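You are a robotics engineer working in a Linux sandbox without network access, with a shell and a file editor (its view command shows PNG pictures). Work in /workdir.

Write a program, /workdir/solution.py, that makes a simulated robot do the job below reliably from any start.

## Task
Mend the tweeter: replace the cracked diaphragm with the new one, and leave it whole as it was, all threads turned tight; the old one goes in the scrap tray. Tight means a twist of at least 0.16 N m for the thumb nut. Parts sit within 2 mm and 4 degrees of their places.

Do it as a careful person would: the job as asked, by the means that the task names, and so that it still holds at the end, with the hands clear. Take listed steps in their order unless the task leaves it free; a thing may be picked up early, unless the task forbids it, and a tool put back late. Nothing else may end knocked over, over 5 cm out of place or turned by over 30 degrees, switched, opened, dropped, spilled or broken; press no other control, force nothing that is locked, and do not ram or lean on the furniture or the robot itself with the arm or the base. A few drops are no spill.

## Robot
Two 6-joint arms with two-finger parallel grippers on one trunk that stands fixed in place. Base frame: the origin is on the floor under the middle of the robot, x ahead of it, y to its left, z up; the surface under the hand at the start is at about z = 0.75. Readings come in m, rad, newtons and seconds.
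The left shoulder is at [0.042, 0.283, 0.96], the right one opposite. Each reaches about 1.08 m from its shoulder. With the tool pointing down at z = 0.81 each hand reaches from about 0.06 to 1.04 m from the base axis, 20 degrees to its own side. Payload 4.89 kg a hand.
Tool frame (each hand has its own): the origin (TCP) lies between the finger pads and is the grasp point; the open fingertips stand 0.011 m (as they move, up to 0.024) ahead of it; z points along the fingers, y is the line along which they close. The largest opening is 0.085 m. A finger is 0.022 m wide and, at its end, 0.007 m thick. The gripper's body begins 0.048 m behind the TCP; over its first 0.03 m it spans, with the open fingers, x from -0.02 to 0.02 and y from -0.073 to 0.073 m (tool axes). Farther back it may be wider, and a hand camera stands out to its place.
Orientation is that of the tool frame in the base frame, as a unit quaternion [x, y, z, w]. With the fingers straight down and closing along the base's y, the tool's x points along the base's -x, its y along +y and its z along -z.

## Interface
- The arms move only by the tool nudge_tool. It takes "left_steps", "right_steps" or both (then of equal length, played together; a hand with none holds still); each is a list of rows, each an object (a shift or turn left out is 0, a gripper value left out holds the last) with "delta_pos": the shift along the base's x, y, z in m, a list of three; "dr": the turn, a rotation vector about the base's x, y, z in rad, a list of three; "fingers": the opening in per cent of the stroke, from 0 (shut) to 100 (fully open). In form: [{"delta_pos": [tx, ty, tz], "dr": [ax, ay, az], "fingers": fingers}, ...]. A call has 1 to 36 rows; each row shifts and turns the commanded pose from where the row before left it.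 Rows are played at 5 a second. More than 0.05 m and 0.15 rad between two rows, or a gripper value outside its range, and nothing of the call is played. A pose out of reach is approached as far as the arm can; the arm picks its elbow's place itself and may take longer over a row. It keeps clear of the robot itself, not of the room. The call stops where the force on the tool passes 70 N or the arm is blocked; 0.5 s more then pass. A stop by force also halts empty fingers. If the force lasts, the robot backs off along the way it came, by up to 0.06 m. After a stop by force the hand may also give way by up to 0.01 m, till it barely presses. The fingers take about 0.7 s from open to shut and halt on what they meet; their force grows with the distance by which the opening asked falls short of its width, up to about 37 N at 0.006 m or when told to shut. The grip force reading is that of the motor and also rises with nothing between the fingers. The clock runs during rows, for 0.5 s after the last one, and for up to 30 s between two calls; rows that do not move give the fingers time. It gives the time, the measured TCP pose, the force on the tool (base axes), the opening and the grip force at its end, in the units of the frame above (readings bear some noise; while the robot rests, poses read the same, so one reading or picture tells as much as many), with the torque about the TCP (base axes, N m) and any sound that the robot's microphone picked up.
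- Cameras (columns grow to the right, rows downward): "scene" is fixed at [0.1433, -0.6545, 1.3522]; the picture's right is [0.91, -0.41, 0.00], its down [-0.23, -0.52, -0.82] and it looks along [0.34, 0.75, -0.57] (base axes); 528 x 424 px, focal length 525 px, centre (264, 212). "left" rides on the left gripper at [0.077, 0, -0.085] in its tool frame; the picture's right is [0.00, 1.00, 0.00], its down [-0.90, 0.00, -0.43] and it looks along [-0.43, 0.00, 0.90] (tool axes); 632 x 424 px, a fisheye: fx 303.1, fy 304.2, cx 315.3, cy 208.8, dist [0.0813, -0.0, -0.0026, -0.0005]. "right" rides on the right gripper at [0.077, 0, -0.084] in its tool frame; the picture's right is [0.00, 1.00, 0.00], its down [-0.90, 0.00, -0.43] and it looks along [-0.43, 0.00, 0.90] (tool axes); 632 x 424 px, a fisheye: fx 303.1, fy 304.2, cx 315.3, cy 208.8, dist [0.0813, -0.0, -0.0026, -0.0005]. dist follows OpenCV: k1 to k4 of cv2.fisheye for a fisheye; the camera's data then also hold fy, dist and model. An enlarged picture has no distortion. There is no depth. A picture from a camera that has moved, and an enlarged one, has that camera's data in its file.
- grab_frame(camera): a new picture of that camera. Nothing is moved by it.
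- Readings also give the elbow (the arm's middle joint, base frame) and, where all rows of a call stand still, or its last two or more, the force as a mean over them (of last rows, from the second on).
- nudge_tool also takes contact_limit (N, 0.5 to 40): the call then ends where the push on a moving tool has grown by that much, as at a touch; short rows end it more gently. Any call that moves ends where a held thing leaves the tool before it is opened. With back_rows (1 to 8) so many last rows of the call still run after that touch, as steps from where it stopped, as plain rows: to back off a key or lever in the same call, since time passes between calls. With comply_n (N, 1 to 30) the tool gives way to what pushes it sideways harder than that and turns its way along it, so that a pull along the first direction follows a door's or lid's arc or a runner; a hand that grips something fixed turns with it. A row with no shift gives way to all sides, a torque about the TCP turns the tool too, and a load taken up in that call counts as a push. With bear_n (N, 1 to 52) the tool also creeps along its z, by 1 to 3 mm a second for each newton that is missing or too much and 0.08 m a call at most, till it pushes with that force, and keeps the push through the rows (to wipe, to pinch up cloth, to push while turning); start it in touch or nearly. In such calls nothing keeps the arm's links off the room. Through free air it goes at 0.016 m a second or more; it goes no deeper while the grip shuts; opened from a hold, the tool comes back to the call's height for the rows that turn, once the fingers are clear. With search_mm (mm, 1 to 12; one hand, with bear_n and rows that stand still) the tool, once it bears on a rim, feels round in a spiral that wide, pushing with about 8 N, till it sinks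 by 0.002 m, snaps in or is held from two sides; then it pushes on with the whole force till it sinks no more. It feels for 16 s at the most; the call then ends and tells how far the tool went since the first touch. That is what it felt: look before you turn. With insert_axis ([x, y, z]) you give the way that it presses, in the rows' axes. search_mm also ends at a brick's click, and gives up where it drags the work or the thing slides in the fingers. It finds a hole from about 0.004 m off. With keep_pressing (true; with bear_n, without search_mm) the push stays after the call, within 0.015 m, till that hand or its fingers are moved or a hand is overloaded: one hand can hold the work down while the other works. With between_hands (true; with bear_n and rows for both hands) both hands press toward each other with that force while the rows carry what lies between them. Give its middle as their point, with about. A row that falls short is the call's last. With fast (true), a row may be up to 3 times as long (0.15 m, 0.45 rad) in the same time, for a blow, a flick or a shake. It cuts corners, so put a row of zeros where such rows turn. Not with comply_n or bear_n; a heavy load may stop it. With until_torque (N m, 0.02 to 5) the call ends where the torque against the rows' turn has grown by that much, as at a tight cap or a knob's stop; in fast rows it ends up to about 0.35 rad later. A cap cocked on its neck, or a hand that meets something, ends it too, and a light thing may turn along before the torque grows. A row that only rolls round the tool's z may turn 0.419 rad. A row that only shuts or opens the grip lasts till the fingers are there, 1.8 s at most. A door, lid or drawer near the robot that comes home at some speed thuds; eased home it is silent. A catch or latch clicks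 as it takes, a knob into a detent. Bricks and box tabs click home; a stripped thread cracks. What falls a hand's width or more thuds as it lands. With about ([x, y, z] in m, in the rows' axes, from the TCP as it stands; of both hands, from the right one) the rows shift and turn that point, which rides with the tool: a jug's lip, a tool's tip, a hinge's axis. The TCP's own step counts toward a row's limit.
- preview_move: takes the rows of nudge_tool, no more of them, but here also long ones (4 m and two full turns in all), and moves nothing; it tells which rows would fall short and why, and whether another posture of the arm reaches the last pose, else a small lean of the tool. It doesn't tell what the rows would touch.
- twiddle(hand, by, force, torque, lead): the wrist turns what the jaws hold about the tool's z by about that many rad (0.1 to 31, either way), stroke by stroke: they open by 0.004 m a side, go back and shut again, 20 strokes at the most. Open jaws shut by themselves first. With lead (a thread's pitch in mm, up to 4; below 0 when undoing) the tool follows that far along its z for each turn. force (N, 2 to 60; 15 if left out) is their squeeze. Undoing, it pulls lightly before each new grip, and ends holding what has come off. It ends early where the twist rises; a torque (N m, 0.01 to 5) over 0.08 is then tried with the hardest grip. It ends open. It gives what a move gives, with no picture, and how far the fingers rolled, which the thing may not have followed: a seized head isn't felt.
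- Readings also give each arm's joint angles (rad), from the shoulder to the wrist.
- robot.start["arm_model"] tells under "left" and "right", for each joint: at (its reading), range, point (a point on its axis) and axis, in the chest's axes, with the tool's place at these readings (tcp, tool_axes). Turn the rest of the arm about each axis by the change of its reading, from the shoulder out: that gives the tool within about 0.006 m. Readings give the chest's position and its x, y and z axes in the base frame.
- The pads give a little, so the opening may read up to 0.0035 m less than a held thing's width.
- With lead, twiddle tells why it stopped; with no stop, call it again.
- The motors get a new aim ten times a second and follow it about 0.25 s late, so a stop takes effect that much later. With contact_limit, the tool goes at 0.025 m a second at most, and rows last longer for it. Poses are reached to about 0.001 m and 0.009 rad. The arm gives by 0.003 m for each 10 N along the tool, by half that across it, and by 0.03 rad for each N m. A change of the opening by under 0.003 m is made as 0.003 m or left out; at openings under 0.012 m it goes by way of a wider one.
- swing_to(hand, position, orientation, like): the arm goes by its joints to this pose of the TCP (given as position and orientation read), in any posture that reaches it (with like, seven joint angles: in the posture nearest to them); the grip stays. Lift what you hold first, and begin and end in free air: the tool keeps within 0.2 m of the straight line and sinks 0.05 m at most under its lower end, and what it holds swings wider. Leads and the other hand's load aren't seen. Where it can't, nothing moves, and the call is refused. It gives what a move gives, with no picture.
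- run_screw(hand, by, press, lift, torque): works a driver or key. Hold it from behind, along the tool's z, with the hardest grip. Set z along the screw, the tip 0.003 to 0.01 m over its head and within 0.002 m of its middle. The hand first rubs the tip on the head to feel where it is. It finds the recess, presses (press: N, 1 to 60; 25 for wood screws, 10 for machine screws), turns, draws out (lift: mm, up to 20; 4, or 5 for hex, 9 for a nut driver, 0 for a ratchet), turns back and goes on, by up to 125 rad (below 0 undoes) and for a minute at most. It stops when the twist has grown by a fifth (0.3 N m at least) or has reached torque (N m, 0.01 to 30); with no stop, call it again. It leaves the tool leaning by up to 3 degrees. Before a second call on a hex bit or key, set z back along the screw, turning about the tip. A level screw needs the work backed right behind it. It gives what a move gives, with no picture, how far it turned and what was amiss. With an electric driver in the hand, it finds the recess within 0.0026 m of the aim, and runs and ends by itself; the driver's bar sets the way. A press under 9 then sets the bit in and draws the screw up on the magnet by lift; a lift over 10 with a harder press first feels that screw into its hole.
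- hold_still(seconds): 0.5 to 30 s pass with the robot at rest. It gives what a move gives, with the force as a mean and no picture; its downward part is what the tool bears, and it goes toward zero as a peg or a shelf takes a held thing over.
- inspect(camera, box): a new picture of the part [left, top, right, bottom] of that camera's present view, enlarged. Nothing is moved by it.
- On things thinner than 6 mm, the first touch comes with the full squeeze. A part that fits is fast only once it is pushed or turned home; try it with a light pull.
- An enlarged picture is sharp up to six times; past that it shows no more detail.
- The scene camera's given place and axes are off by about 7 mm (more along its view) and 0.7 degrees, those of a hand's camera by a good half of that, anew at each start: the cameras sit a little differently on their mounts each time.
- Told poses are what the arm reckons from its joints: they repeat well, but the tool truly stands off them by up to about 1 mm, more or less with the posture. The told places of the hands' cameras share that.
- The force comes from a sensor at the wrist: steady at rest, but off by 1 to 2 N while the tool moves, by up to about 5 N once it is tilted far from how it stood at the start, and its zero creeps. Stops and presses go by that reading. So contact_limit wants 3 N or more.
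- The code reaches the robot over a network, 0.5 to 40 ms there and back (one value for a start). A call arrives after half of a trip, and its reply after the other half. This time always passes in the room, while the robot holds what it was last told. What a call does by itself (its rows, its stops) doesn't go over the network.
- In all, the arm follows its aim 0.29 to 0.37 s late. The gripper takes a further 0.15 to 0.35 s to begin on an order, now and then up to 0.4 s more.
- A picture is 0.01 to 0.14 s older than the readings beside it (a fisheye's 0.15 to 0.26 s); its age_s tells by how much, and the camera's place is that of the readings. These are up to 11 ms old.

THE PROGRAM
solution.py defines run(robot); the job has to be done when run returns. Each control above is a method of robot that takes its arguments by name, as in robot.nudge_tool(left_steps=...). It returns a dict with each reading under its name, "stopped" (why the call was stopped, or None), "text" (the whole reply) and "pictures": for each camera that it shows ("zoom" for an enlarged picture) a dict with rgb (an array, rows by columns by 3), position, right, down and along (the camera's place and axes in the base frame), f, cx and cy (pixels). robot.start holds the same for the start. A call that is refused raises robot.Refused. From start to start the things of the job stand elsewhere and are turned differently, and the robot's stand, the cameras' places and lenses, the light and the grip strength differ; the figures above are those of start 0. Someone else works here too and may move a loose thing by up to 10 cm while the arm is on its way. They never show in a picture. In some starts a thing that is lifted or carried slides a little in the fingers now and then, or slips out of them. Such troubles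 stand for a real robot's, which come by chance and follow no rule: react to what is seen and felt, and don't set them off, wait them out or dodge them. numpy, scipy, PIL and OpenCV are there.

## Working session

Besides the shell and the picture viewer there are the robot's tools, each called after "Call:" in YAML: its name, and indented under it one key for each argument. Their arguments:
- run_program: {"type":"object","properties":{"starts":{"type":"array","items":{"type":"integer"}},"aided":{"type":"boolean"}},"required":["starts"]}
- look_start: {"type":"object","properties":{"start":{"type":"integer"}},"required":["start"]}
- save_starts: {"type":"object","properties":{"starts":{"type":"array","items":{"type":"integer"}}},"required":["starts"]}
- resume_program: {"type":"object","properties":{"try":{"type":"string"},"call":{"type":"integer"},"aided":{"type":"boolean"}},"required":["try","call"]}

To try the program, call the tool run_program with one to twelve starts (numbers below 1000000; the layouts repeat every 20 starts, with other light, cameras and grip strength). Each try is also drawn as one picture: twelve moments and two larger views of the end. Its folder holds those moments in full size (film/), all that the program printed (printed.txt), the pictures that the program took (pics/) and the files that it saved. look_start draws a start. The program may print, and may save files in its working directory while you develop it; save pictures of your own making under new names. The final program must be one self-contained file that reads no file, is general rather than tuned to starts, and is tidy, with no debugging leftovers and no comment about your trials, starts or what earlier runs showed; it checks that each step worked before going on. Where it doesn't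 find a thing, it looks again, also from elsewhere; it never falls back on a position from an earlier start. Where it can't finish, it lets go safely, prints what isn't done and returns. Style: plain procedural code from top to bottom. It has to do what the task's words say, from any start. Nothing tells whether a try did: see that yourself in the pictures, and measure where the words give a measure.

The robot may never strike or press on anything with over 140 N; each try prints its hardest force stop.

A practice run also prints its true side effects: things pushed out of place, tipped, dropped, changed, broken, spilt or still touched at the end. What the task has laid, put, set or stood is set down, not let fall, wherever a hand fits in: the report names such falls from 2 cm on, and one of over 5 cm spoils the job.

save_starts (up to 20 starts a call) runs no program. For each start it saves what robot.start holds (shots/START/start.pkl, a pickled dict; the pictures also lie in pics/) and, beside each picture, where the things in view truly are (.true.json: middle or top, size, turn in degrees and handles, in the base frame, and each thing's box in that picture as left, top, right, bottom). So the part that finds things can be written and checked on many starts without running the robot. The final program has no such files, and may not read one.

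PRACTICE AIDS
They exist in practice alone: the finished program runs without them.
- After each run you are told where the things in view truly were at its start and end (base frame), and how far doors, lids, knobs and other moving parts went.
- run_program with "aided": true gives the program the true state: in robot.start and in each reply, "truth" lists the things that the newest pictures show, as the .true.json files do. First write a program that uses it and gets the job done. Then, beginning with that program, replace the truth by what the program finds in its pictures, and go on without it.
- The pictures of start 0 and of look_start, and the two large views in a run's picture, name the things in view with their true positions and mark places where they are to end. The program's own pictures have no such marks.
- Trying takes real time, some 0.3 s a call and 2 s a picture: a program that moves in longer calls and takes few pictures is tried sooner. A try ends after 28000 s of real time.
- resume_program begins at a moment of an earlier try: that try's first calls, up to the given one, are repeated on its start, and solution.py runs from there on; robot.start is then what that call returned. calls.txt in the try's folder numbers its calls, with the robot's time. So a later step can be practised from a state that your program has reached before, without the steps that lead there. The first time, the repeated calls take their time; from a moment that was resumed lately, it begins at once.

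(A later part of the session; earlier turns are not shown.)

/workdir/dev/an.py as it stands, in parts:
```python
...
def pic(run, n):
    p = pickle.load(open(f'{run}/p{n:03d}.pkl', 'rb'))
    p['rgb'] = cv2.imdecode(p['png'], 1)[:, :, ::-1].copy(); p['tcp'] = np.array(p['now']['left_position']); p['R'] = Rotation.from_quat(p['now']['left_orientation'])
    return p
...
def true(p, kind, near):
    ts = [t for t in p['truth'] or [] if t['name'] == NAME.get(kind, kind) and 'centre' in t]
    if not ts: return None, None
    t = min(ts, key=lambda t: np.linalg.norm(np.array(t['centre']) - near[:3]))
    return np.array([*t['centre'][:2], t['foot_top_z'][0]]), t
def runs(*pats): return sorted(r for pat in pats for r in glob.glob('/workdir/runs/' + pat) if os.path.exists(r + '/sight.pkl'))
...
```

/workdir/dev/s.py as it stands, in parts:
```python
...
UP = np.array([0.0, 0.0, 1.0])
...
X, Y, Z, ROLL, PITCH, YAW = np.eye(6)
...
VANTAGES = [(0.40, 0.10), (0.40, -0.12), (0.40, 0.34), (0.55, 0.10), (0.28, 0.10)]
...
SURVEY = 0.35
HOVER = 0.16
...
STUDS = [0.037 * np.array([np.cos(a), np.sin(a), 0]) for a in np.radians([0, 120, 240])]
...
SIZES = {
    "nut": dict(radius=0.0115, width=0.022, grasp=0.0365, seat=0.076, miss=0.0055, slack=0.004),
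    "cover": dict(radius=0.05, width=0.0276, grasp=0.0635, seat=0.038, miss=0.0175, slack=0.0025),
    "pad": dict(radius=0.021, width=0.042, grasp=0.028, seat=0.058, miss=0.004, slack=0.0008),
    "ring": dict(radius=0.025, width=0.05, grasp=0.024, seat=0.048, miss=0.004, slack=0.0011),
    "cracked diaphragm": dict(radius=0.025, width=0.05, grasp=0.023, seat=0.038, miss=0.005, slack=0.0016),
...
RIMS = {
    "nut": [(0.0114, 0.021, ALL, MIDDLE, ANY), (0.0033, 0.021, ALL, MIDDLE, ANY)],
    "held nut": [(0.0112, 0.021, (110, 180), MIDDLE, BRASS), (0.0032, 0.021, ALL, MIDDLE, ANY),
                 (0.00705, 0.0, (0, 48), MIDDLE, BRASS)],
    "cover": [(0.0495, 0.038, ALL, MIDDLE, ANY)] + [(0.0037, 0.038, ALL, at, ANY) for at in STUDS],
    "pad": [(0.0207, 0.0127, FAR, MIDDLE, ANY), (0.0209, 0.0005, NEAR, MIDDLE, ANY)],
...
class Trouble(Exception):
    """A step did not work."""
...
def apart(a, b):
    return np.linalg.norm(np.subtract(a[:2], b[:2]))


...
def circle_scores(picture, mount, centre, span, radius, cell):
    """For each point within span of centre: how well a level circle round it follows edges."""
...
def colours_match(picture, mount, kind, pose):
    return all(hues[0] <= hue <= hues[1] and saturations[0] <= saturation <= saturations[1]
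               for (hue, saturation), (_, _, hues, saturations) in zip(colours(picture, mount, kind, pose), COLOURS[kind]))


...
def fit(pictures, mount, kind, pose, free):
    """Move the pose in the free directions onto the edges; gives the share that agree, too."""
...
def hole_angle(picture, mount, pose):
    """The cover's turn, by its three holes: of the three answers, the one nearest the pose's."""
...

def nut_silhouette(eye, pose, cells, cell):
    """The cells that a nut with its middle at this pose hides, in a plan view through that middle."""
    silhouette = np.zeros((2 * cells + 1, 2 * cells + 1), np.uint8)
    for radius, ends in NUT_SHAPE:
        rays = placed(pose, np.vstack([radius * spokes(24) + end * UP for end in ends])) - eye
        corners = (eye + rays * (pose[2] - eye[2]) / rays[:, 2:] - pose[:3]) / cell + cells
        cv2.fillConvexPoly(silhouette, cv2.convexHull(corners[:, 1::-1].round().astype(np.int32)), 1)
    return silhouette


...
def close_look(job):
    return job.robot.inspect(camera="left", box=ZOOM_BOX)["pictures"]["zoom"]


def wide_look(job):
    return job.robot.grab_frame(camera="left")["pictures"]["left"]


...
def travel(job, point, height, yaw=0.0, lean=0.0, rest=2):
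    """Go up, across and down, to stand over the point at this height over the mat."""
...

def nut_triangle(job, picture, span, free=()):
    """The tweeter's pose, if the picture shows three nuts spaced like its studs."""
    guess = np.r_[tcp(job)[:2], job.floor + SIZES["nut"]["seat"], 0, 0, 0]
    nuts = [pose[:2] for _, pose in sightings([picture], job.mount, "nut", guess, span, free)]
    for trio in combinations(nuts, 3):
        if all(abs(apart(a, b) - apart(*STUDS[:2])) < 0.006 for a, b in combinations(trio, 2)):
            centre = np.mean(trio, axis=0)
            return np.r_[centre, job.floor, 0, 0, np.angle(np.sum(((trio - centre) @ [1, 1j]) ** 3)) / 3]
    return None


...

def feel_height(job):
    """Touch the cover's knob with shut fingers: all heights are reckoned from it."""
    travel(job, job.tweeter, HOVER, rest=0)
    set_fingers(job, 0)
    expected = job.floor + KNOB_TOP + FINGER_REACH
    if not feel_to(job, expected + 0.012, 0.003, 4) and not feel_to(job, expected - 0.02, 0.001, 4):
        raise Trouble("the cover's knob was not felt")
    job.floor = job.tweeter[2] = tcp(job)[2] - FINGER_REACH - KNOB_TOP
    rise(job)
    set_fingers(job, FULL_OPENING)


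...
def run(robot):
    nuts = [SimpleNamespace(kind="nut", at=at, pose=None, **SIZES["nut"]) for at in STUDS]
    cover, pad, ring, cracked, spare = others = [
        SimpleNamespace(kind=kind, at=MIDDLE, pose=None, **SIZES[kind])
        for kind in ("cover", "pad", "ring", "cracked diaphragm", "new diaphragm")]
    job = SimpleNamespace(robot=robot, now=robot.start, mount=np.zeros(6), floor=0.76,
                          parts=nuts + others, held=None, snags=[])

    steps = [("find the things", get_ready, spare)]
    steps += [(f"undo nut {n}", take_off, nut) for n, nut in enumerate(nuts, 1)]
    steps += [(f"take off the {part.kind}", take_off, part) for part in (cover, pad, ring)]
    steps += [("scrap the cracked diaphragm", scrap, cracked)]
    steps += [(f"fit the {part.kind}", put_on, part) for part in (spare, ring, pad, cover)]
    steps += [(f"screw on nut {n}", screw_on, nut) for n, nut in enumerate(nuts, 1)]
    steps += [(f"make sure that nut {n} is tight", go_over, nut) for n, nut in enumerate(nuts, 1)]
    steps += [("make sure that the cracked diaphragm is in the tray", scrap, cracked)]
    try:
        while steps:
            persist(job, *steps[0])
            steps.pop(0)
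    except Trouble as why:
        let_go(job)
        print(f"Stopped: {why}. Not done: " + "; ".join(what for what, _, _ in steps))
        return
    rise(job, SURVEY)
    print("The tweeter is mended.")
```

```bash
cd /workdir; cat dev/dbg.py; cat dev/mkd.sh; cat dev/an.py; cat dev/sm.py; cat dev/x3.py; nproc
```

```text
# ======== debugging wrapper ========
import pickle as _pickle, time as _time, functools as _ft
np.set_printoptions(precision=4, suppress=True, linewidth=200)
_D = SimpleNamespace(n=0, truth=None, job=None, stack=[], log=open('log.txt', 'w'))
_NAME = {'seated pad': 'damping pad', 'nut': 'thumb nut', 'held nut': 'thumb nut', 'cover': 'tweeter cover', 'pad': 'damping pad', 'ring': 'spacer ring', 'magnet': 'tweeter magnet', 'stud': 'tweeter magnet'}
def _log(*a): print(*a, file=_D.log, flush=True)
class _Proxy:
    def __init__(s, r): s.r = r; s.start = r.start; s.Refused = r.Refused
    def __getattr__(s, name):
        f = getattr(s.r, name)
        def g(**kw):
            out = f(**kw)
            if out.get('truth'): _D.truth = out['truth']
            if name in ('inspect', 'grab_frame'):
                p = list(out['pictures'].values())[0]
                _D.n += 1; p['n'] = _D.n
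                q = {k: v for k, v in p.items() if k != 'rgb'}
                j = _D.job
                q.update(truth=out.get('truth'), now={k: v for k, v in j.now.items() if k.startswith(('left', 't')) and k not in ('text', 'truth')}, mount=j.mount, floor=j.floor, held=j.held and j.held.kind, stack=list(_D.stack), png=cv2.imencode('.jpg', p['rgb'][:, :, ::-1], [cv2.IMWRITE_JPEG_QUALITY, 97, cv2.IMWRITE_JPEG_SAMPLING_FACTOR, cv2.IMWRITE_JPEG_SAMPLING_FACTOR_444])[1])
                _pickle.dump(q, open(f'p{_D.n:03d}.pkl', 'wb'))
                _log(f'   pic {_D.n} {name}')
            elif name == 'preview_move': _log('   preview', kw['left_steps'][0]['delta_pos'][:2] + np.array(_D.job.now['left_position'][:2]), out['text'][:90])
            else:
                rows = kw.get('left_steps') or kw.get('right_steps') or []
                d = np.sum([x.get('delta_pos', [0, 0, 0]) for x in rows] or [[0, 0, 0]], 0); w = np.sum([x.get('dr', [0, 0, 0]) for x in rows] or [[0, 0, 0]], 0)
                fg = [round(x['fingers'] * 0.85, 1) for x in rows if 'fingers' in x]
                ex = [l[:160] for l in out['text'].split('\n') if not l.startswith(('t:', 'left_', 'right_', 'chest', 'left joints', 'right joints')) and l != out['stopped']]
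                _log(f"  {'/'.join(_D.stack[-2:]):22s} t={out['t']:.1f} d={(d * 1e3).round(1)} w={w.round(3)} {fg or ''} {[v for k, v in kw.items() if 'steps' not in k] or ''} -> p={np.array(out['left_position'])} q6={out['left_joint angles'][6]} F={out['left_contact_force']} Tz={out['left_wrist_torque'][2]} gap={out['left_finger_gap']} g={out['left_gripper_force']}", ('STOP ' + out['stopped'][:140]) if out['stopped'] else '', ex or '')
            return out
        return g
def _wrap(name, show=False):
    f = globals()[name]
    @_ft.wraps(f)
    def g(job, *a, **k):
        _D.job = job; _D.stack.append(name)
        if show: _log('==', name, [x.kind for x in a], 't', job.now['t'])
        try: return f(job, *a, **k)
        except Trouble as e:
            if not hasattr(e, 'logged'): _log('TROUBLE in', '/'.join(_D.stack), e); e.logged = 1
            raise
        finally: _D.stack.pop()
    globals()[name] = g
for _n in ('get_ready', 'take_off', 'scrap', 'put_on', 'screw_on', 'go_over'):
    _wrap(_n, True)
for _n in 'find_tweeter feel_height calibrate find_mat look_from_above look_from_both_sides search find_tray free_spot in_hand reach_for unscrew held_by_thread fetch carry hold_over set_down insert run_down grip_anew turn_down tighten check_seated withdraw align squeeze release let_go likely_places feel_down stand_up'.split():
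    if _n in globals(): _wrap(_n)
_sightings = sightings
def sightings(pictures, mount, kind, guess, span, free=()):
    picture = pictures[0]
    t0 = _time.process_time()
    out = _sightings(pictures, mount, kind, guess, span, free)
    _pickle.dump(dict(n=picture.get('n'), ns=[p.get('n') for p in pictures], mount=mount, kind=kind, guess=guess, span=span, free=free, out=out, stack=list(_D.stack)), open('sight.pkl', 'ab'))
    ts = [t for t in _D.truth or [] if t['name'] == _NAME.get(kind, kind) and 'centre' in t]
    s = ''
    for q, pose in out[:3]:
        s += f' | q={q:.2f} {pose[:3]} {np.degrees(pose[3:]).round(1)} col={np.round(colours(picture, mount, kind, pose), 2).ravel()}'
        if ts:
            t = min(ts, key=lambda t: np.linalg.norm(np.array(t['centre']) - pose[:3]))
            s += f" err={((pose[:3] - [*t['centre'][:2], t['foot_top_z'][0]]) * 1e3).round(1)} yaw={t['yaw'] + 90} tilt={t['tilt']}"
    if not out: s = ' NONE truth ' + str([(t['centre'], t['tilt']) for t in ts])
    if 'calibrate' not in _D.stack or not out: _log(f'   see {kind} pic {picture.get("n")} {_time.process_time() - t0:.2f}s', s)
    return out
_run = run
def run(robot):
    _run(_Proxy(robot))
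    print('t', _D.job.now['t'], 'floor', round(_D.job.floor, 4), 'mount', _D.job.mount)
#!/bin/bash
cat /workdir/dev/s.py /workdir/dev/dbg.py "$@" > /workdir/solution.py
import sys; sys.dont_write_bytecode = True
import pickle, glob, os, cv2, numpy as np
from scipy.spatial.transform import Rotation
np.set_printoptions(precision=2, suppress=True, linewidth=200)
NAME = {'seated pad': 'damping pad', 'nut': 'thumb nut', 'held nut': 'thumb nut', 'cover': 'tweeter cover', 'pad': 'damping pad', 'ring': 'spacer ring', 'magnet': 'tweeter magnet', 'stud': 'tweeter magnet'}
def pic(run, n):
    p = pickle.load(open(f'{run}/p{n:03d}.pkl', 'rb'))
    p['rgb'] = cv2.imdecode(p['png'], 1)[:, :, ::-1].copy(); p['tcp'] = np.array(p['now']['left_position']); p['R'] = Rotation.from_quat(p['now']['left_orientation'])
    return p
def sights(run):
    out = []
    with open(run + '/sight.pkl', 'rb') as f:
        while True:
            try: out.append(pickle.load(f))
            except EOFError: return out
def true(p, kind, near):
    ts = [t for t in p['truth'] or [] if t['name'] == NAME.get(kind, kind) and 'centre' in t]
    if not ts: return None, None
    t = min(ts, key=lambda t: np.linalg.norm(np.array(t['centre']) - near[:3]))
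    return np.array([*t['centre'][:2], t['foot_top_z'][0]]), t
def runs(*pats): return sorted(r for pat in pats for r in glob.glob('/workdir/runs/' + pat) if os.path.exists(r + '/sight.pkl'))
def grid(ims, cols, out='/workdir/pics/m.png'):
    while len(ims) % cols: ims.append(np.zeros_like(ims[0]))
    cv2.imwrite(out, np.vstack([np.hstack(ims[i:i + cols]) for i in range(0, len(ims), cols)])[:, :, ::-1])
def overlay(s, p, mount, kind, pose, size=380, text=''):
    im = p['rgb'].copy()
    pts, found, nn, good = s.edges(p, mount, kind, pose, 4)[:4]
    uv = s.project(p, mount, s.placed(pose, pts))
    lo, hi = uv.min(0), uv.max(0); mid = (lo + hi) / 2; h = (hi - lo).max() / 2 * 1.25 + 10; k = size / 2 / h
    im = cv2.warpAffine(im, np.array([[k, 0, size / 2 - mid[0] * k], [0, k, size / 2 - mid[1] * k]]), (size, size))
    for u, g, e in zip((uv - mid) * k + size / 2, good, np.abs(np.sum((uv - found) * nn, 1))): cv2.circle(im, tuple(np.round(u * 16).astype(int)), 22, (0, 255, 0) if g and e < 1.3 else (255, 0, 255), -1, cv2.LINE_AA, 4)
    cv2.putText(im, text, (3, 14), 0, 0.45, (255, 255, 0))
    return im
import re,sys,glob,numpy as np
for f in sorted(x for p in sys.argv[1:] for x in glob.glob(f'/workdir/runs/{p}/log.txt')):
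    L=open(f).read().split('\n'); out=[]; cur=None; mx=0; taps=[]
    for l in L:
        if l.startswith('=='):
            cur=dict(name=l.split()[1],kind=l.split("'")[1][:5],tz=[],taps=0,turn=0,F=0,q=None); out.append(cur)
        m=re.search(r'q6=(\S+) F=\[(.*?)\] Tz=(\S+)',l)
        if not m or not cur: continue
        F=np.array(m[2].split(','),float); cur['F']=max(cur['F'],np.linalg.norm(F[:2]))
        if '/tighten' in l and '-0.04' in l: cur['tz'].append(float(m[3]))
        if '/insert' in l and '[4]' in l and 'STOP' in l: cur['taps']+=1
        if 'turn_down' in l: cur['turn']+=cur['q']-float(m[1])
        cur['q']=float(m[1])
    print(f.split('/')[-2],'taps',[c['taps'] for c in out if c['name'] in('put_on','screw_on')],'turn',[round(c['turn'],1) for c in out if c['name']=='screw_on'],'maxF %.1f'%max(c['F'] for c in out))
    print('    tz',[(len(c['tz']),c['tz'][-1]) for c in out if c['tz'] and c['name']=='screw_on'],'again',[c['tz'] for c in out if c['name']=='go_over'])
    for l in L:
        if l.startswith('TROUBLE'): print('   ',l[:110])

# ---- drop statistics
def _truth_of(job, part, near):
    travel(job, job.tweeter, 0.3); wide_look(job)
    name = _NAME.get(part.kind, part.kind)
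    ts = [t for t in _D.truth if t['name'] == name]
    others = [o for o in job.parts if o is not part and o.kind == part.kind]
    for o in others:
        if ts:
            t = min(ts, key=lambda t: apart(t['centre'], o.pose))
            if apart(t['centre'], o.pose) < 0.01: ts.remove(t)
    return min(ts, key=lambda t: apart(t['centre'], near)) if ts else None

def _drop(job, part, phase, spot, rng):
    s = seat(job, part); g = {'fingers': (part.width + 0.003) / 0.00085}
    start = 'tw' if on_tweeter(job, part.pose) else 'mat'
    fetch(job, part)
    here, there = (s, spot) if start == 'tw' else (part.pose, s)
    if phase == 'A': carry(job, s, job.tweeter[5]); hold_over(job, s)
    if phase == 'B':
        carry(job, s, job.tweeter[5]); goal = hold_over(job, s)
        feel_to(job, goal[2] + part.miss + (0.011 if part.kind == 'nut' else 0.005), 0.004, 4); goal = hold_over(job, s); align(job, goal)
    if phase in 'DE':
        carry(job, spot)
        if phase == 'E': shift(job, -0.058 * UP)
    rows = [g]
    if phase in 'CS':
        carry(job, here)
        way = np.r_[np.array(there[:2]) - tcp(job)[:2], 0]
        n = int(np.ceil(np.linalg.norm(way) / (0.04 if phase == 'C' else 0.02)))
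        rows = [{'delta_pos': d} for d in shares(way, n)]
        rows[rng.integers(max(1, n - 1))].update(g)
    job.held = None
    play(job, rows); job.robot.hold_still(seconds=1.0)
    at = tcp(job)
    t = _truth_of(job, part, at)
    print('DROP', part.kind, phase, start, t and (np.round(np.array(t['centre'][:2]) - job.tweeter[:2], 3).tolist(), 'from hand', round(apart(t['centre'], at), 3), 'z', np.round(np.array(t['foot_top_z']) - 0.76, 3).tolist(), 'tilt', t['tilt']), 'pic', _D.n, file=_D.log, flush=True)
    if not t: return False
    part.pose = np.r_[t['centre'][:2], t['foot_top_z'][0], 0, 0, np.radians(t['yaw'] + 90) if part.kind == 'cover' else 0]
    return t['tilt'] < 3

def run(robot):
    robot = _Proxy(robot)
    rng = np.random.default_rng(int(robot.start['pictures']['scene']['rgb'].sum()) % 100000)
    nuts = [SimpleNamespace(kind="nut", at=at, pose=None, **SIZES["nut"]) for at in STUDS]
    cover, pad, ring, cracked, spare = others = [SimpleNamespace(kind=kind, at=MIDDLE, pose=None, **SIZES[kind]) for kind in ("cover", "pad", "ring", "cracked diaphragm", "new diaphragm")]
    job = SimpleNamespace(robot=robot, now=robot.start, mount=np.zeros(6), floor=0.76, held=None, parts=nuts + others)
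    get_ready(job, spare)
    for part in nuts + [cover, pad, ring, cracked, spare]:
        try:
            ok = True
            for k in range(3 if part.kind == 'nut' else 2):
                phases = 'ABCSDE' if part.kind != 'cover' else 'ACSD'
                if part is spare: phases = 'CSD'
                ok = _drop(job, part, phases[rng.integers(len(phases))], free_spot(job, part), rng)
                if not ok: break
            if ok: take_off(job, part)
            elif part.kind != 'nut' and on_tweeter(job, part.pose): break
        except Trouble as e:
            _log('DROP trouble', part.kind, e); let_go(job)
            if part.kind != 'nut': break
2
```

```bash
cd /workdir; cp dev/s.py dev/s_v2.py; python - <<'EOF'
s=open('dev/s.py').read()
old=s[s.index('def sightings('):s.index('def nut_silhouette(')]
new='''def candidates(picture, mount, kind, guess, span, least=0.15):
    """The poses within span of the guess where a thing's outer rim and its colours show, best first."""
    radius, height = RIMS[kind][0][:2]
    cell = 0.001 if span > 0.03 else 0.0004
    scores, points = circle_scores(picture, mount, guess[:3] + height * UP, span, radius, cell)
    peaks = (scores == cv2.dilate(scores, np.ones((7, 7)))) & (scores > least)
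    poses = [np.r_[point - height * UP, guess[3:]] for point in points[peaks][np.argsort(-scores[peaks])][:30]]
    return [pose for pose in poses if colours_match(picture, mount, kind, pose)]


def sightings(pictures, mount, kind, guess, span, free=()):
    """The qualities and fitted poses of things of this kind within span of the guess, best first."""
    found = []
    for pose in candidates(pictures[0], mount, kind, guess, span):
        if kind == "cover":
            pose[5] = hole_angle(pictures[0], mount, pose)
        turns = [YAW] if kind in ("cover", "magnet") else []
        quality, pose = fit(pictures, mount, kind, pose, [X, Y, *turns, *free])
        if quality > 0.42 and colours_match(pictures[0], mount, kind, pose):
            found.append((quality, pose))
        if len(found) == 6:
            break
    found.sort(key=lambda sighting: -sighting[0])
    return [(quality, pose) for n, (quality, pose) in enumerate(found)
            if all(apart(pose, other) > RIMS[kind][0][0] for _, other in found[:n])]


'''
s=s.replace(old,new)
old=s[s.index('def nut_triangle('):s.index('def feel_height(')]
new='''def nut_triangle(job, nuts):
    """The tweeter's pose, if three of the nuts are spaced like its studs."""
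    for trio in combinations([pose[:2] for pose in nuts], 3):
        if all(abs(apart(a, b) - apart(*STUDS[:2])) < 0.006 for a, b in combinations(trio, 2)):
            centre = np.mean(trio, axis=0)
            return np.r_[centre, job.floor, 0, 0, np.angle(np.sum(((trio - centre) @ [1, 1j]) ** 3)) / 3]
    return None


def find_tweeter(job):
    """Spot the three nuts in a wide look, and make sure of them in a close one."""
    for vantage in VANTAGES:
        travel(job, vantage, SURVEY)
        guess = np.r_[vantage, job.floor + SIZES["nut"]["seat"], 0, 0, 0]
        rough = nut_triangle(job, candidates(wide_look(job), job.mount, "nut", guess, 0.3, 0.6))
        if rough is not None:
            travel(job, rough, HOVER)
            nuts = sightings([close_look(job)], job.mount, "nut", np.r_[rough[:2], guess[2:]], 0.07, [Z])
            job.tweeter = nut_triangle(job, [pose for _, pose in nuts])
            if job.tweeter is not None:
                return
    raise Trouble("the tweeter was not found")


'''
s=s.replace(old,new)
open('dev/s.py','w').write(s)
EOF
cat > dev/t_rough.py <<'EOF'
from an import *
import s
from types import SimpleNamespace
job=SimpleNamespace(floor=0.76)
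n=0;bad=0
for run in runs('01[5-9]*','02*'):
    for k in range(1,8):
        if not os.path.exists(f'{run}/p{k:03d}.pkl'): break
        p=pic(run,k)
        if p['stack'][-1]!='find_tweeter': break
        if p.get('model')!='fisheye': continue
        guess=np.r_[p['tcp'][:2],0.76+0.076,0,0,0]
        c=s.candidates(p,np.zeros(6),'nut',guess,0.3,0.6)
        r=s.nut_triangle(job,c)
        t,_=true(p,'cover',guess)
        n+=1
        e=None if r is None or t is None else (r[:2]-t[:2])*1e3
        if e is None or np.linalg.norm(e)>8: bad+=1; print(run[-12:],k,p['tcp'],len(c),e,t)
print(n,bad)
EOF
cd dev; time python t_rough.py
```

```text
/015_start21 5 [0.4  0.34 1.11] 3 [ 3.  -8.1] [0.34 0.08 0.8 ]
/015_start22 3 [ 0.4  -0.12  1.11] 7 [-6.53  5.83] [0.39 0.08 0.8 ]
/015_start22 7 [0.55 0.1  1.11] 1 None [0.39 0.08 0.8 ]
/019_start33 1 [0.4  0.1  1.11] 5 [-10.73   2.17] [0.34 0.13 0.8 ]
/019_start33 2 [ 0.4  -0.12  1.11] 7 [-10.43   9.23] [0.34 0.13 0.8 ]
/019_start33 3 [0.4  0.34 1.11] 3 [-11.7  -4.1] [0.34 0.13 0.8 ]
/019_start33 4 [0.55 0.1  1.11] 0 None [0.34 0.13 0.8 ]
/019_start35 1 [0.4  0.1  1.11] 4 [ 7.43 -4.73] [0.34 0.18 0.8 ]
/024_start66 2 [ 0.4  -0.12  1.11] 2 None [0.34 0.18 0.8 ]
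/024_start66 4 [0.55 0.1  1.11] 0 None [0.34 0.18 0.8 ]
60 10
real	0m5.355s
user	0m5.115s
sys	0m0.564s
```

```bash
cd /workdir; python - <<'EOF'
s=open('dev/s.py').read()
s=s.replace("parts=nuts + others, held=None, snags=[])","parts=nuts + others, held=None, lean=0.0, snags=[])")
open('dev/s.py','w').write(s)
EOF
bash dev/mkd.sh; python -c "import ast;ast.parse(open('solution.py').read())"
```

```text
(no output)
```

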